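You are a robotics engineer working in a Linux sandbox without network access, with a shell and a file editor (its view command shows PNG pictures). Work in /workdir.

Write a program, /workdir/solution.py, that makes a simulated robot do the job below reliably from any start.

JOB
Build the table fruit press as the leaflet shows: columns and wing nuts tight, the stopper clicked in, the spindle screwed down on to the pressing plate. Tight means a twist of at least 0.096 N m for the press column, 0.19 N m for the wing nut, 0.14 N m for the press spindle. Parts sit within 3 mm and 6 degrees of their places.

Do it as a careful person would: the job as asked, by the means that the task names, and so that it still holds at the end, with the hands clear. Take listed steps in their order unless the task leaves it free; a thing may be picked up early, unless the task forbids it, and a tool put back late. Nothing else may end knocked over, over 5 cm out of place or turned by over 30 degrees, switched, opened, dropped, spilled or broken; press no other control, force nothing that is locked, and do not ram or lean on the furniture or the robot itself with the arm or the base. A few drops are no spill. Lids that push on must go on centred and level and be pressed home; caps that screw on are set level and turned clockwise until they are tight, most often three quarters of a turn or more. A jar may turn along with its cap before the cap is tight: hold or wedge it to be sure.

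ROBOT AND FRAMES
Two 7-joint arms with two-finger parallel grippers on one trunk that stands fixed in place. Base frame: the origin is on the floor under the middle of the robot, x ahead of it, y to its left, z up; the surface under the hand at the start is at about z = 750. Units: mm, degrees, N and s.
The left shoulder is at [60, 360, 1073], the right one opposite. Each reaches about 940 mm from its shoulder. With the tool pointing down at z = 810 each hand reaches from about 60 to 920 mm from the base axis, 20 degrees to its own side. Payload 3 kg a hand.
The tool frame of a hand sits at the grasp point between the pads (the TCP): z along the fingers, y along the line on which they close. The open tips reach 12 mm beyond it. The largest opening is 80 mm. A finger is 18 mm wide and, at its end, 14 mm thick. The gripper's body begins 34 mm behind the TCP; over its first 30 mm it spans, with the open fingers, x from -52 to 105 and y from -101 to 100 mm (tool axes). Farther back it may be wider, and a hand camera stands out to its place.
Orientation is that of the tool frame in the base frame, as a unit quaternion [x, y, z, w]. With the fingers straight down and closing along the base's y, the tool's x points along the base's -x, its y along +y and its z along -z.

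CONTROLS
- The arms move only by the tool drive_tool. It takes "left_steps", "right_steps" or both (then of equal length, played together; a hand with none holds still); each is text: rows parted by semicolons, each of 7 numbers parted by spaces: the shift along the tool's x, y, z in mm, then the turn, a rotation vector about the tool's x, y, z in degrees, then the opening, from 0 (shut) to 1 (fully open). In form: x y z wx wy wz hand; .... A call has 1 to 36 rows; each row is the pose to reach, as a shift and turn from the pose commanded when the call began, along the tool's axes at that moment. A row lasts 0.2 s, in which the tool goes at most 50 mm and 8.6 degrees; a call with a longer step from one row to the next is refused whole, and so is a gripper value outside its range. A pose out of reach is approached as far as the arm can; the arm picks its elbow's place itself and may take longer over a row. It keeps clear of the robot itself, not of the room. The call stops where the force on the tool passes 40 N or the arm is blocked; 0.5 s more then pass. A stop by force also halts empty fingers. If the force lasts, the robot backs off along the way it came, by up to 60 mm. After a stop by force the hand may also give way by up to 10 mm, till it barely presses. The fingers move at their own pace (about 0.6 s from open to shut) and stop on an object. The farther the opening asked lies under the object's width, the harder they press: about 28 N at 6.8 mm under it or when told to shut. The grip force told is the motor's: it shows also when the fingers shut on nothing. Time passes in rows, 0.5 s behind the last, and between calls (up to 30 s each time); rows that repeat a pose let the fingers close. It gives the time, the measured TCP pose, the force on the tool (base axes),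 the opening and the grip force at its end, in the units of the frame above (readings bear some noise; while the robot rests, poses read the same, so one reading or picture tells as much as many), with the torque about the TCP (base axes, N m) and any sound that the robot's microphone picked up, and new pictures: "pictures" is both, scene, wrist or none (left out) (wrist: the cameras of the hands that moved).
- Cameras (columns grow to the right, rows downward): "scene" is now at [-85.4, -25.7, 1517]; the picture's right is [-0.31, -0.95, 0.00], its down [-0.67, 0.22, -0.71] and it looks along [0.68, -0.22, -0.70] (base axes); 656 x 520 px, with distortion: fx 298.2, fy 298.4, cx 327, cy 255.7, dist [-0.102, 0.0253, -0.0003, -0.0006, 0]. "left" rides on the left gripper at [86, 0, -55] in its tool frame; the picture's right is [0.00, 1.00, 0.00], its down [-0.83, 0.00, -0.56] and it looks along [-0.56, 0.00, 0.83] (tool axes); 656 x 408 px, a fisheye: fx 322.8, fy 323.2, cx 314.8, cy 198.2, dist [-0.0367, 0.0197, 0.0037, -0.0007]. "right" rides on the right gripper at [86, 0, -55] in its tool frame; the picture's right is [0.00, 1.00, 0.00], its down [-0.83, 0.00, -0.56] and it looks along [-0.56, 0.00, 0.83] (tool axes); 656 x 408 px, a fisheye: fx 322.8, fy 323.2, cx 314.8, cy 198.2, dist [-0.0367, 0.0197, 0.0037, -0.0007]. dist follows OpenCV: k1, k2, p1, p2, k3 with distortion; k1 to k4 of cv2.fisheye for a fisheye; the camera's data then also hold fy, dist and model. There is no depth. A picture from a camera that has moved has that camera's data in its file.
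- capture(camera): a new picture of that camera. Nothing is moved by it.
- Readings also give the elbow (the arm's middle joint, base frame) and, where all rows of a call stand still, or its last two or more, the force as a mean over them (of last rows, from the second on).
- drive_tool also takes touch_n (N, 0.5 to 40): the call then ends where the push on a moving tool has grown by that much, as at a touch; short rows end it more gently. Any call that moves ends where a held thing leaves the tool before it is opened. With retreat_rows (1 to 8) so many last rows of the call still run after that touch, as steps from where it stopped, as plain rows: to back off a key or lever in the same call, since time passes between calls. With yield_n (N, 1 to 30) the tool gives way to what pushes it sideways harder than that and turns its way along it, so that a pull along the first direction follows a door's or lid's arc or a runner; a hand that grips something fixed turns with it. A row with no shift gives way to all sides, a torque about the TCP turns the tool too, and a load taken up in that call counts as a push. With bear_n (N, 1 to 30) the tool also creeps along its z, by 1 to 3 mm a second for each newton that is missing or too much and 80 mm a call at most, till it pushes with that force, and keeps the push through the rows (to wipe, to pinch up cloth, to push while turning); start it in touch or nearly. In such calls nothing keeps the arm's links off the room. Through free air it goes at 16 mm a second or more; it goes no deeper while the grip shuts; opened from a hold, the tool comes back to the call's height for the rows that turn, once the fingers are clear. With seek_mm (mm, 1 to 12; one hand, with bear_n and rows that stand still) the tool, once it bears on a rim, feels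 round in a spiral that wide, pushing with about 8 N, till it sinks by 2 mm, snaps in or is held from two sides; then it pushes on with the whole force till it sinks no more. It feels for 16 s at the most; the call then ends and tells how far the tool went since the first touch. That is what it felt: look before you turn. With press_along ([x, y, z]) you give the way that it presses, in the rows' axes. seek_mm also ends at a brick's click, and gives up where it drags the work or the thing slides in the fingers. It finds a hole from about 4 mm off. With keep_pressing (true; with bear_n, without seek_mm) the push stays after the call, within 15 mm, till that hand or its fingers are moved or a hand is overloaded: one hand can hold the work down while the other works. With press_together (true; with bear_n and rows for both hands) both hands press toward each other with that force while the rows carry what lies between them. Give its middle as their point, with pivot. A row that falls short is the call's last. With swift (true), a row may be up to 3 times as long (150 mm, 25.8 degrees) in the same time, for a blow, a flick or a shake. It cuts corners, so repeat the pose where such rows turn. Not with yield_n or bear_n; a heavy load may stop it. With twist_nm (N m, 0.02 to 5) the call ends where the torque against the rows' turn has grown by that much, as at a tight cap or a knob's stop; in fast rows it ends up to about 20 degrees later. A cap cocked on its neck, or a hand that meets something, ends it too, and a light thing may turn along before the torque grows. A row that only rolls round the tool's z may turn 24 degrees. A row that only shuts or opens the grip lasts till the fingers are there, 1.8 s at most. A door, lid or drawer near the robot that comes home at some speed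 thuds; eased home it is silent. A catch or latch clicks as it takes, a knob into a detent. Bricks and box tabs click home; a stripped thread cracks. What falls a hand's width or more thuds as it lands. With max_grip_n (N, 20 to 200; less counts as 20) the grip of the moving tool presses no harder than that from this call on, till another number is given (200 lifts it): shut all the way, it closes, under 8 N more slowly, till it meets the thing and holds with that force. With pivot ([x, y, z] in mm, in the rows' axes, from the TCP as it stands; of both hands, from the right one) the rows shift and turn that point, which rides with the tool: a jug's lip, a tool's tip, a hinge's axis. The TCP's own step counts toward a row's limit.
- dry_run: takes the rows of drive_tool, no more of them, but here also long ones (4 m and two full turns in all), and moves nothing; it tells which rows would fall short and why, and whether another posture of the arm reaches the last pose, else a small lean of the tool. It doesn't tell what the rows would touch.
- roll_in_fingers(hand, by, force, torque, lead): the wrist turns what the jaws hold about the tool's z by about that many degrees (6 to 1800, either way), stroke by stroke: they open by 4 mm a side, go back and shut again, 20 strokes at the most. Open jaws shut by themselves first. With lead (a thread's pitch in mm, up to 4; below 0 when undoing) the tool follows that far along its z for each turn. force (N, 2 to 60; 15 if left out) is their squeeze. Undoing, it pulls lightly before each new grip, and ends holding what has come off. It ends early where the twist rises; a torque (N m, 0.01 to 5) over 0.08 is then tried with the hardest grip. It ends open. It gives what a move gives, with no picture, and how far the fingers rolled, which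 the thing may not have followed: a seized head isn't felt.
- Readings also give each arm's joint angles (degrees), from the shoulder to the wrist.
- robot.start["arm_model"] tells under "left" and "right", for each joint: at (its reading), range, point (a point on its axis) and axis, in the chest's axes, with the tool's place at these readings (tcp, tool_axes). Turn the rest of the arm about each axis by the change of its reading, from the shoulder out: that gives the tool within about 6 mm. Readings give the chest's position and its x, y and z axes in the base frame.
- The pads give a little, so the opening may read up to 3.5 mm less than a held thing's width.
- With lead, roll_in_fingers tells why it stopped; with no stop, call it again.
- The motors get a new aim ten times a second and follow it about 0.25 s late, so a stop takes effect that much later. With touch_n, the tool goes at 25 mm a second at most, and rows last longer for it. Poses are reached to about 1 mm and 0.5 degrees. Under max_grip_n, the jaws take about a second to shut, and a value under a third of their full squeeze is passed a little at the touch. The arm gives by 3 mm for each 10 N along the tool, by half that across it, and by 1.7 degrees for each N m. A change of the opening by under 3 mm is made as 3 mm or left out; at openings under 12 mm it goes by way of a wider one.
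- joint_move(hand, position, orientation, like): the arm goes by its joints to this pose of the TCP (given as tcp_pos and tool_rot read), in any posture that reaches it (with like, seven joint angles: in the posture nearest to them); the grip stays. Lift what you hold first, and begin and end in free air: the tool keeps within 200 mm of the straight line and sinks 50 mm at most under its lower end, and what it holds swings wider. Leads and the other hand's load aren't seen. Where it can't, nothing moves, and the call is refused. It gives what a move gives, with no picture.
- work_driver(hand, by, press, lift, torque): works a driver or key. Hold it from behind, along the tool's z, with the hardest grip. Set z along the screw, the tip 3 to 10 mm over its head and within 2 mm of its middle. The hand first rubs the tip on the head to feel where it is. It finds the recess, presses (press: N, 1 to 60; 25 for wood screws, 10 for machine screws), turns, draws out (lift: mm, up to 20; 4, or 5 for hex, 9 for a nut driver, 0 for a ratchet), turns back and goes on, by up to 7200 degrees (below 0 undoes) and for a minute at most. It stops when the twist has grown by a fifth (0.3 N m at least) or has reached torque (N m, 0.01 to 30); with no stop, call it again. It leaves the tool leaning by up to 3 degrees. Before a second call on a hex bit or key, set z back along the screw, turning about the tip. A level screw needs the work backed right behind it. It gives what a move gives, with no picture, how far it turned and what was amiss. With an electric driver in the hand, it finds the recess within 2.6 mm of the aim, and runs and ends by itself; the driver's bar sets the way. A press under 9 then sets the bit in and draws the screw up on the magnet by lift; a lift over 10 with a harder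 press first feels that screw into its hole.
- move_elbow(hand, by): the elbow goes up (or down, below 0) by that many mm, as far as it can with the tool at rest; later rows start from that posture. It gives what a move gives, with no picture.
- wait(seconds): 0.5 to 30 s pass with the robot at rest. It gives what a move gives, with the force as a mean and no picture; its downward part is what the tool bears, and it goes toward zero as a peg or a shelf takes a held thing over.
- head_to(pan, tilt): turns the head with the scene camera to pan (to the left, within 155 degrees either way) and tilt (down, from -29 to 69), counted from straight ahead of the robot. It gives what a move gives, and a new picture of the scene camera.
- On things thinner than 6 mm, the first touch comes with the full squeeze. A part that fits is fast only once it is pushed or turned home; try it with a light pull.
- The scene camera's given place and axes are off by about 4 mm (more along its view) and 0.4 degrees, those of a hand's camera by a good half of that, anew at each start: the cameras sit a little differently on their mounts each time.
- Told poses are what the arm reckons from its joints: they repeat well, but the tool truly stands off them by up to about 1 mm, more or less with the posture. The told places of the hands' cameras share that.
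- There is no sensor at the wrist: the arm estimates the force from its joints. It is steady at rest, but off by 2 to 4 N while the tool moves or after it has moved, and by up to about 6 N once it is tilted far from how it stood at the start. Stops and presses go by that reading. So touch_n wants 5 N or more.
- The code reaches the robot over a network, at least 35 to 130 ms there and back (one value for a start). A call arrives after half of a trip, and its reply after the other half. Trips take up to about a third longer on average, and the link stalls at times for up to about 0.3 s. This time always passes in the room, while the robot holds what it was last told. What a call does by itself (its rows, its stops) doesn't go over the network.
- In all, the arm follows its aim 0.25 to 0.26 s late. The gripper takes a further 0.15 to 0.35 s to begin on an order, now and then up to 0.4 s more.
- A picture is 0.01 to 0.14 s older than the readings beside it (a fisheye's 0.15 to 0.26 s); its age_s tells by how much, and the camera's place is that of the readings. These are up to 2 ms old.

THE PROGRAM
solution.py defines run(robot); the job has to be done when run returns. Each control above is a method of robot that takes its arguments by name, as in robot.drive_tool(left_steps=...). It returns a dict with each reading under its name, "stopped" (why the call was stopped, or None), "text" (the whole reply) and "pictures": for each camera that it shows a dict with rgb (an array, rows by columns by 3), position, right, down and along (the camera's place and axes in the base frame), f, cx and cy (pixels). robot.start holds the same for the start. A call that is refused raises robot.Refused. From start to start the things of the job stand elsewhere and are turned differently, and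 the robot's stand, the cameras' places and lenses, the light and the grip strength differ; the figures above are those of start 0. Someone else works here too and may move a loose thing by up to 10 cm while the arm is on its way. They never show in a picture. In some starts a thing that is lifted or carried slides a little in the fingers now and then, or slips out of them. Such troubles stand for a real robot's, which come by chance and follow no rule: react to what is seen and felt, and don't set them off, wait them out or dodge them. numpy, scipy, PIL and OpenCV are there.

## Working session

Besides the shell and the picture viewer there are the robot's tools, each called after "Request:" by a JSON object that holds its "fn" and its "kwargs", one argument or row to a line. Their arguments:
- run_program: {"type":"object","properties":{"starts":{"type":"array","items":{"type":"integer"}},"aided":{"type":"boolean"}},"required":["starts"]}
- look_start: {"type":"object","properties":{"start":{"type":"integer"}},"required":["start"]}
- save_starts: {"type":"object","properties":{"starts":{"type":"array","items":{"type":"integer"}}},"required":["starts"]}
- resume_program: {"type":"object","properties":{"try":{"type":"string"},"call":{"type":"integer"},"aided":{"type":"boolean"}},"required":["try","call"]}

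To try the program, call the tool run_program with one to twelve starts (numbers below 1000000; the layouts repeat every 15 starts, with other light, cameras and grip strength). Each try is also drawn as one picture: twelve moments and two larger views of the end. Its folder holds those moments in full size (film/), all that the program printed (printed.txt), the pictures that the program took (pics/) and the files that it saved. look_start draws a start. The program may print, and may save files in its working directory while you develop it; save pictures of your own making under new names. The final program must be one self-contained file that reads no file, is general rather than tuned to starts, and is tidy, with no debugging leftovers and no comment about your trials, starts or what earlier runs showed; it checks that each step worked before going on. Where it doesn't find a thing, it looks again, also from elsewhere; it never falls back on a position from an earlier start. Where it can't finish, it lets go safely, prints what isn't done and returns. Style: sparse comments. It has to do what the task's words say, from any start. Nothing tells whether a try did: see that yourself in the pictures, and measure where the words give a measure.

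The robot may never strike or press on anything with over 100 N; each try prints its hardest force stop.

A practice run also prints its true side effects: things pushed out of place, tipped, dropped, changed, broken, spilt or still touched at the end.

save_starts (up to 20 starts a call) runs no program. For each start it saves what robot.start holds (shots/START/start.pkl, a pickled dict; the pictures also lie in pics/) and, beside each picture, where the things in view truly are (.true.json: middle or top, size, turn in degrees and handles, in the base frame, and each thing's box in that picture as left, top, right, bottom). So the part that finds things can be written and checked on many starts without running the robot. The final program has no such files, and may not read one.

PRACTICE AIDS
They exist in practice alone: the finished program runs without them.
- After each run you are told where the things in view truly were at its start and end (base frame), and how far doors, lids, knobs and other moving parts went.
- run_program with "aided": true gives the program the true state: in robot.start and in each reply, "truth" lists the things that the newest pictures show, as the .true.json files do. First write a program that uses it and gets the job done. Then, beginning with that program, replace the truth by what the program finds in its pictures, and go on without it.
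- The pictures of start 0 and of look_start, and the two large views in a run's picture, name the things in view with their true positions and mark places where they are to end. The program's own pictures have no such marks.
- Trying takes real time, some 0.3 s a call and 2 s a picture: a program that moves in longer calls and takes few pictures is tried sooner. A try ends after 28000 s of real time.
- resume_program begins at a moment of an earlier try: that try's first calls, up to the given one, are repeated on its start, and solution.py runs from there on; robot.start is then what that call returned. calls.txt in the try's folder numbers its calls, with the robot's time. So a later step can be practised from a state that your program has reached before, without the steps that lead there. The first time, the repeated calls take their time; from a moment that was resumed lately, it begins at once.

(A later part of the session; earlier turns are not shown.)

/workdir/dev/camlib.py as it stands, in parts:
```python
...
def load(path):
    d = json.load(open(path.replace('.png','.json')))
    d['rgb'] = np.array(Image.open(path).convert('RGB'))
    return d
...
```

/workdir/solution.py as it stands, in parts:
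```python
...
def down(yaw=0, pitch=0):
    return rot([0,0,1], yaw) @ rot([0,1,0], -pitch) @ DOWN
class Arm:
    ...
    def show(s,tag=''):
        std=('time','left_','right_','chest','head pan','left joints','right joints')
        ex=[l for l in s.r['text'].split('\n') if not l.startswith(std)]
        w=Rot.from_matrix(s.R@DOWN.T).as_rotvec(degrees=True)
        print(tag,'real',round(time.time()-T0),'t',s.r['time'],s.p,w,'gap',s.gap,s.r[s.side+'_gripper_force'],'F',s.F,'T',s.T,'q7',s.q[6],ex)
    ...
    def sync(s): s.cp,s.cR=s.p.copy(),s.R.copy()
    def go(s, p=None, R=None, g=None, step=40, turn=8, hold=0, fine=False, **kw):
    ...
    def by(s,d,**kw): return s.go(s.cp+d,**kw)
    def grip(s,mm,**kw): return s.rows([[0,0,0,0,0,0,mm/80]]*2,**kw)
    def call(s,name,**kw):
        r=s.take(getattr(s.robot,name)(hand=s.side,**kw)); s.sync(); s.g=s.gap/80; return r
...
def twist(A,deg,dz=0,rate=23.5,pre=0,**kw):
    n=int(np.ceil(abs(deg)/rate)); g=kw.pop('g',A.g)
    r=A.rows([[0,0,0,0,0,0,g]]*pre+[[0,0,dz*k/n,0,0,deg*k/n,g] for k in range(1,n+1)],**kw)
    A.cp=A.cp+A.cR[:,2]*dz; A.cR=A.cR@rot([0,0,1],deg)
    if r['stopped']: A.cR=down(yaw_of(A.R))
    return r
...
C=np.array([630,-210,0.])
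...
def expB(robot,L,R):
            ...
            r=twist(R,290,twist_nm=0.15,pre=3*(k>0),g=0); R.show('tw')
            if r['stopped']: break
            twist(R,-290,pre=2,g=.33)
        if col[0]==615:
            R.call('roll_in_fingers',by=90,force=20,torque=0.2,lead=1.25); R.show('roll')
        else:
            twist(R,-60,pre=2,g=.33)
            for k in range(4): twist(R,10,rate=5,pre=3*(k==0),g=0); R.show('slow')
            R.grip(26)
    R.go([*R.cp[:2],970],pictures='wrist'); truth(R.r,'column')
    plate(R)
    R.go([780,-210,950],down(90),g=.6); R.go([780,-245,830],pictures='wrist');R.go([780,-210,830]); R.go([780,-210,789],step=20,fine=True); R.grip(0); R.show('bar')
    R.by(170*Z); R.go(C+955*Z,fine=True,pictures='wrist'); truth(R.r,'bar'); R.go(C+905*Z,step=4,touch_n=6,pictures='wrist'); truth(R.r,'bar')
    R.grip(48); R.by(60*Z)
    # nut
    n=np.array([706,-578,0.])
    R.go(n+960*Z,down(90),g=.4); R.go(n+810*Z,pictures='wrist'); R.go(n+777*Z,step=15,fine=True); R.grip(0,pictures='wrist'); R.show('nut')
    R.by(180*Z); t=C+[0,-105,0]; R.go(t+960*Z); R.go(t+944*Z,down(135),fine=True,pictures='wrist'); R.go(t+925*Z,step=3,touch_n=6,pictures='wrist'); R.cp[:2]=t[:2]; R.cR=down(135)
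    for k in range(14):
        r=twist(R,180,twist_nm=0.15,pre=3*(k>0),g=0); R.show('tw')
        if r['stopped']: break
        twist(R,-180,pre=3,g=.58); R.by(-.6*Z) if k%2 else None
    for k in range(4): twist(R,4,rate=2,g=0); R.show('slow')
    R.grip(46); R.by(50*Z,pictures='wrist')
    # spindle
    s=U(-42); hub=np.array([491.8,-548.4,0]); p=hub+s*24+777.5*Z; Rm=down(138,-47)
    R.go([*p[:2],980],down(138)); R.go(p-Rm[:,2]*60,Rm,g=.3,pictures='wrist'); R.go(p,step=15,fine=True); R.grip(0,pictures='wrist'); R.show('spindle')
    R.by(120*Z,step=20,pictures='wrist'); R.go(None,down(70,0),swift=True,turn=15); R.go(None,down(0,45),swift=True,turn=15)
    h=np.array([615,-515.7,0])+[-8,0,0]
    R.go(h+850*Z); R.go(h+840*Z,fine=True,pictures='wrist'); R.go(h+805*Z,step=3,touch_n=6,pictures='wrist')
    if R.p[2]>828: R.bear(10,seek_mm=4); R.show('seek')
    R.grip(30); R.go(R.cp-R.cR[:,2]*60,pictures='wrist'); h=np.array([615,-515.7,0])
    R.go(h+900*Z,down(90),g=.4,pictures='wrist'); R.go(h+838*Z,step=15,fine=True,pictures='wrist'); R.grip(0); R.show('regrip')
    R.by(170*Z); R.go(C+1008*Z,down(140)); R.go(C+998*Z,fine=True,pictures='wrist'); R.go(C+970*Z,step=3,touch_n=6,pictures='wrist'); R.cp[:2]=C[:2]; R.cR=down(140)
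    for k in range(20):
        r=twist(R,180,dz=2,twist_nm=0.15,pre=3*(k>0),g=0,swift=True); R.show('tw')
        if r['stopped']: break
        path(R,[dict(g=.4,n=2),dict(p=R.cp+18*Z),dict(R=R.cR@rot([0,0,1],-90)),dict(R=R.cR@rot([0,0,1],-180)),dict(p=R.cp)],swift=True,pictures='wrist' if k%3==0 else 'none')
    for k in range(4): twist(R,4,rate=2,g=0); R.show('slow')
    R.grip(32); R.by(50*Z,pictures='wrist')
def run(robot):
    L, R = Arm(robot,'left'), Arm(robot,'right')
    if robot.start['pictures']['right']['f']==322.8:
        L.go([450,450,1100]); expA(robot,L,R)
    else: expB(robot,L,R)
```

```bash
cd /workdir; for s in 0 15; do grep -E "^(grip|over|STOP)" runs/009_start$s/printed.txt | head -32 | sed -e 's/\["stopped in row/[row/' -e 's/(right hand): the force.*//' -e 's/ T \[.*q7/ q7/' | cut -c1-150; echo; done | head -48; python3 -c "
import json,glob
for s in range(15): print(s,[json.load(open(f'shots/{s}/pics/000_{c}.json'))['f'] for c in ('right','left','scene')],end='; ')"
```

```text
grip real 20 t 6.7 [551.9 -22.2 848.2] [ -0.13   0.13 -90.08] gap 8.5 28.2 F [ 2.  -0.7  0.2] q7 115.8 []
over real 34 t 9.1 [ 680.  -210.6  889.4] [ -0.13   0.13 -90.08] gap 8.5 27.9 F [0.4 0.2 1.5] q7 94.4 []
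STOP real 47 t 11.5 [ 680.1 -209.7  868. ] [ -0.13   0.13 -90.08] gap 8.5 27.8 F [1.  0.3 1.2] q7 93.9 [row 6 
grip real 72 t 16.6 [607.7 -22.4 847.5] [  0.13  -0.25 -90.08] gap 8.5 27.8 F [ 1.2 -0.1 -0.3] q7 113.5 []
over real 84 t 18.9 [ 670.3 -181.7  889.2] [  0.    -0.12 -54.26] gap 8.5 27.2 F [0.6 0.9 2.3] q7 64.8 []
STOP real 101 t 21.2 [ 670.9 -180.9  867.4] [  0.    -0.12 -53.75] gap 8.5 28.0 F [1.4 0.2 2.2] q7 64.0 [row 6 
grip real 129 t 26.9 [552.2  23.9 848.5] [ 0.25 -0.25 89.84] gap 8.5 28.2 F [0.4 0.4 1.3] q7 -44.2 []
over real 146 t 29.8 [ 669.6 -240.3  889.3] [-0.24 -0.24 54.1 ] gap 8.5 27.6 F [0.5 0.6 1.3] q7 -40.7 []
STOP real 162 t 32.0 [ 670.2 -239.6  868.4] [ 0.24  0.   53.59] gap 8.5 28.1 F [ 0.6 -0.1  0.6] q7 -40.4 [row 6 
grip real 188 t 37.7 [607.   23.6 847. ] [  0.    -0.25 -89.68] gap 8.5 28.2 F [1.  0.1 0.9] q7 114.6 []
over real 202 t 40.0 [ 645.  -162.7  888.8] [ -0.12  -0.23 -18.06] gap 8.5 27.9 F [0.4 1.2 0.3] q7 32.1 []
STOP real 211 t 41.3 [ 644.8 -162.5  882.7] [ -0.12  -0.23 -18.06] gap 8.5 27.8 F [ 0.7 -0.7  0.8] q7 32.0 [row 4 
grip real 241 t 46.6 [550.9  69.8 848.4] [ 0.13  0.   90.32] gap 8.5 28.1 F [-0.3  0.2  2.6] q7 -43.1 []
over real 258 t 49.6 [ 645.6 -257.7  888.7] [ 0.12  0.12 18.42] gap 8.5 27.8 F [ 0.5 -0.3  1.1] q7 -11.3 []
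STOP real 274 t 51.8 [ 646.1 -257.6  868.3] [ 0.12  0.12 18.53] gap 8.5 28.5 F [0.7 0.5 1.6] q7 -11.6 [row 6 
grip real 306 t 57.3 [609.5  69.9 847.8] [-0.13 -0.13 89.68] gap 8.5 28.0 F [0.5 0.3 0.8] q7 -45.8 []
over real 322 t 59.8 [ 614.4 -163.   888.6] [-0.23 -0.12 17.83] gap 8.5 28.1 F [1.4 0.6 0.2] q7 0.2 []
STOP real 336 t 61.9 [ 614.4 -162.3  867.4] [-0.12 -0.12 17.95] gap 8.5 27.7 F [1.9 0.6 0.6] q7 0.0 [row 6 
grip real 366 t 67.4 [553.1 116.9 848.1] [ -0.13  -0.13 -90.16] gap 8.5 27.9 F [ 1.3 -0.1  1.3] q7 117.2 []
over real 388 t 70.5 [ 614.5 -258.2  888.9] [ -0.12   0.23 -18.3 ] gap 8.5 28.3 F [0.2 0.9 0.3] q7 16.9 []
STOP real 397 t 71.8 [ 614.7 -257.2  883.1] [  0.     0.35 -18.3 ] gap 8.5 28.0 F [ 0.  -0.2  1.1] q7 16.5 [row 3 
grip real 424 t 77.6 [607.3 115.5 847.1] [-0.25 -0.13 90.16] gap 8.5 28.1 F [1.6 0.5 1. ] q7 -50.8 []
over real 439 t 80.4 [ 588.9 -181.6  888.1] [-0.24 -0.24 53.9 ] gap 8.5 27.8 F [0.  1.2 0.6] q7 -40.1 []
STOP real 452 t 82.6 [ 589.  -180.3  866.9] [-0.24 -0.24 53.9 ] gap 8.5 28.5 F [1.  0.7 1. ] q7 -41.8 [row 6 
grip real 483 t 88.6 [551.1 160.9 848.2] [  0.    -0.13 -89.84] gap 8.5 27.7 F [ 0.6  1.2 -0.4] q7 118.1 []
over real 503 t 91.8 [ 589.7 -240.6  889.2] [ -0.12   0.24 -53.85] gap 8.5 27.5 F [0.2 0.  0.9] q7 49.0 []
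STOP real 511 t 93.1 [ 590.3 -240.5  882.9] [ -0.12   0.24 -53.85] gap 8.5 28.2 F [0.7 0.6 0.7] q7 48.4 [row 3 
grip real 547 t 99.0 [607.3 162.1 848.5] [-0.25 -0.13 90.  ] gap 8.5 28.1 F [1.  1.1 0.7] q7 -50.2 []
over real 572 t 102.1 [ 578.5 -210.5  889. ] [ 0.13  0.25 90.08] gap 8.5 28.1 F [-1.4  1.2  1.4] q7 -79.7 []
STOP real 586 t 103.4 [ 578.9 -210.2  882.7] [ 0.25  0.64 90.32] gap 8.5 28.6 F [-0.9 -0.2  1.3] q7 -80.1 [row 4 
over real 719 t 131.3 [ 559.9 -210.1  892.3] [0. 0. 0.] gap 13.7 28.3 F [ 0.9 -1.3  0.2] q7 50.5 []
STOP real 741 t 134.1 [ 561.3 -211.   871. ] [ 0.11 -0.34  0.  ] gap 13.7 27.8 F [-0.1  0.   1.1] q7 50.8 [row 10 (left hand): the force on the tool c

grip real 21 t 7.2 [551.6 -21.8 848.1] [  0.13   0.   -89.84] gap 8.1 39.4 F [0.1 0.9 0.9] q7 115.8 []
over real 35 t 9.6 [ 679.9 -209.9  889.5] [  0.13   0.13 -90.16] gap 8.1 40.4 F [ 2.1 -1.3  0. ] q7 94.7 []
STOP real 46 t 11.8 [ 680.2 -209.8  868.2] [  0.13   0.13 -90.16] gap 8.1 40.0 F [1.3 0.8 1.1] q7 94.1 [row 6 
grip real 68 t 16.8 [606.8 -22.3 847.8] [  0.    -0.13 -89.84] gap 8.1 40.0 F [0.1 0.6 0.6] q7 113.4 []
over real 82 t 19.3 [ 670.1 -180.4  888.8] [ -0.24  -0.24 -53.74] gap 8.1 39.9 F [0.3 0.5 0.7] q7 64.7 []
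STOP real 95 t 21.5 [ 670.6 -180.8  867.6] [ -0.24  -0.24 -53.74] gap 8.1 39.9 F [ 0.6 -0.5  1.6] q7 64.3 [row 6 
grip real 121 t 27.2 [551.3  24.4 849. ] [ 0.13 -0.13 89.84] gap 8.1 40.0 F [ 1.   1.4 -0.1] q7 -43.9 []
over real 134 t 30.1 [ 669.8 -239.4  888.8] [ 0.   -0.12 53.9 ] gap 8.1 40.1 F [1.4 0.5 0.9] q7 -40.5 []
STOP real 149 t 32.2 [ 670.3 -239.3  868.7] [ 0.   -0.12 53.9 ] gap 8.1 39.9 F [ 0.4 -0.5 -0.3] q7 -40.3 [row 6 
grip real 173 t 38.0 [607.1  24.2 849. ] [ -0.25   0.25 -89.84] gap 8.4 39.8 F [ 0.2 -0.9 -0.1] q7 114.4 []
over real 189 t 40.3 [ 645.8 -162.4  889.9] [ -0.12   0.58 -17.95] gap 8.4 39.7 F [0.5 0.1 0.3] q7 31.7 []
STOP real 204 t 42.4 [ 645.6 -161.8  868.9] [ -0.12   0.46 -18.06] gap 8.1 39.5 F [1.  0.5 1.7] q7 31.5 [row 6 
grip real 230 t 47.9 [551.1  69.2 848. ] [ 0.   -0.51 90.  ] gap 8.1 39.8 F [ 1.5 -0.5  1.2] q7 -42.7 []
over real 246 t 50.9 [ 644.6 -258.7  888.8] [ 0.12 -0.35 18.19] gap 8.1 39.7 F [1.2 0.  0.5] q7 -11.3 []
STOP real 260 t 53.0 [ 645.  -258.2  867.6] [ 0.12 -0.35 18.19] gap 8.1 39.9 F [-0.1  0.   1.7] q7 -11.6 [row 6 
0 [322.8, 322.8, 298.2]; 1 [322.8, 322.8, 373.0]; 2 [322.8, 322.8, 339.4]; 3 [322.8, 322.8, 337.4]; 4 [322.8, 322.8, 313.8]; 5 [322.8, 322.8, 330.5]; 6 [322.8, 322.8, 284.3]; 7 [322.8, 322.8, 312.8]; 8 [322.8, 322.8, 285.0]; 9 [322.8, 322.8, 365.3]; 10 [322.8, 322.8, 350.0]; 11 [322.8, 322.8, 283.6]; 12 [322.8, 322.8, 355.1]; 13 [322.8, 322.8, 292.0]; 14 [322.8, 322.8, 293.4]; 
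```

```bash
cd /workdir
python3 - <<'EOF'
s=open('solution.py').read()
s=s[:s.index('def run(robot)')]
s=s.replace("""            R.grip(26)
""","""            R.grip(26)
            if HARD:
                for tq in (.3,.5): R.call('roll_in_fingers',by=60,force=20,torque=tq,lead=1.25); R.show('hard')
""")
s=s.replace("    R.grip(46); R.by(50*Z,pictures='wrist')","""    if HARD:
        for k in range(6): twist(R,3,rate=1.5,g=0); R.show('hard')
    R.grip(46); R.by(50*Z,pictures='wrist')""")
s=s.replace("    R.grip(32); R.by(50*Z,pictures='wrist')","""    if HARD:
        for k in range(8): twist(R,4,rate=2,g=0); R.show('hard')
    R.grip(32); R.by(50*Z,pictures='wrist')""")
s+='''
def lk(A,t,d,pitch,yaw):
    Rm = down(yaw, pitch); al = Rm @ np.array([-0.563,0,0.8265])
    p=np.array(t)-al*d-Rm@[86,0,-55.]
    A.go(p,Rm,hold=2,swift=True,turn=16,step=50,pictures='wrist'); A.sync() if np.linalg.norm(A.p-A.cp)>2 else 0
def survey(robot,L,R):
    T=robot.start['truth']; C=np.array([t for t in T if t['name']=='cross bar'][0]['centre'])-[150,0,0]; C[2]=802
    H=np.array([t for t in T if 'hoop' in t['name']][0]['centre'])
    R.go([450,-450,1100],g=1)
    lk(L,H,280,-5,0); lk(L,H,200,0,-45); K=C+[-50,280,49]
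    lk(L,K,190,-10,-80); lk(L,K,190,-15,0); lk(L,K,190,-5,60); lk(L,C+[0,100,0],260,0,-45)
    L.go([420,450,1100],down(0),swift=True,turn=16)
    for off,d,pi,ya in [((0,0,0),230,0,0),((0,30,0),210,-10,75),((0,-60,0),240,-10,-75),((-20,-110,0),260,-22,0),((-60,-280,-40),330,-25,0),((90,-290,-40),300,-10,0),((20,-230,-40),300,-15,-80),((20,-330,-40),300,-15,80)]:
        lk(R,C+off,d,pi,ya)
    R.show('end')
def run(robot):
    global HARD
    L, R = Arm(robot,'left'), Arm(robot,'right')
    c=[t for t in robot.start['truth'] if 'stopper' in t['name']][0]['centre']
    HARD=robot.start['pictures']['scene']['f']!=298.2
    if abs(c[0]-513)+abs(c[1]+365)<4: expB(robot,L,R)
    else: survey(robot,L,R)
'''
open('solution.py','w').write(s)
EOF
cp solution.py dev/expB.py
```

```text
(no output)
```

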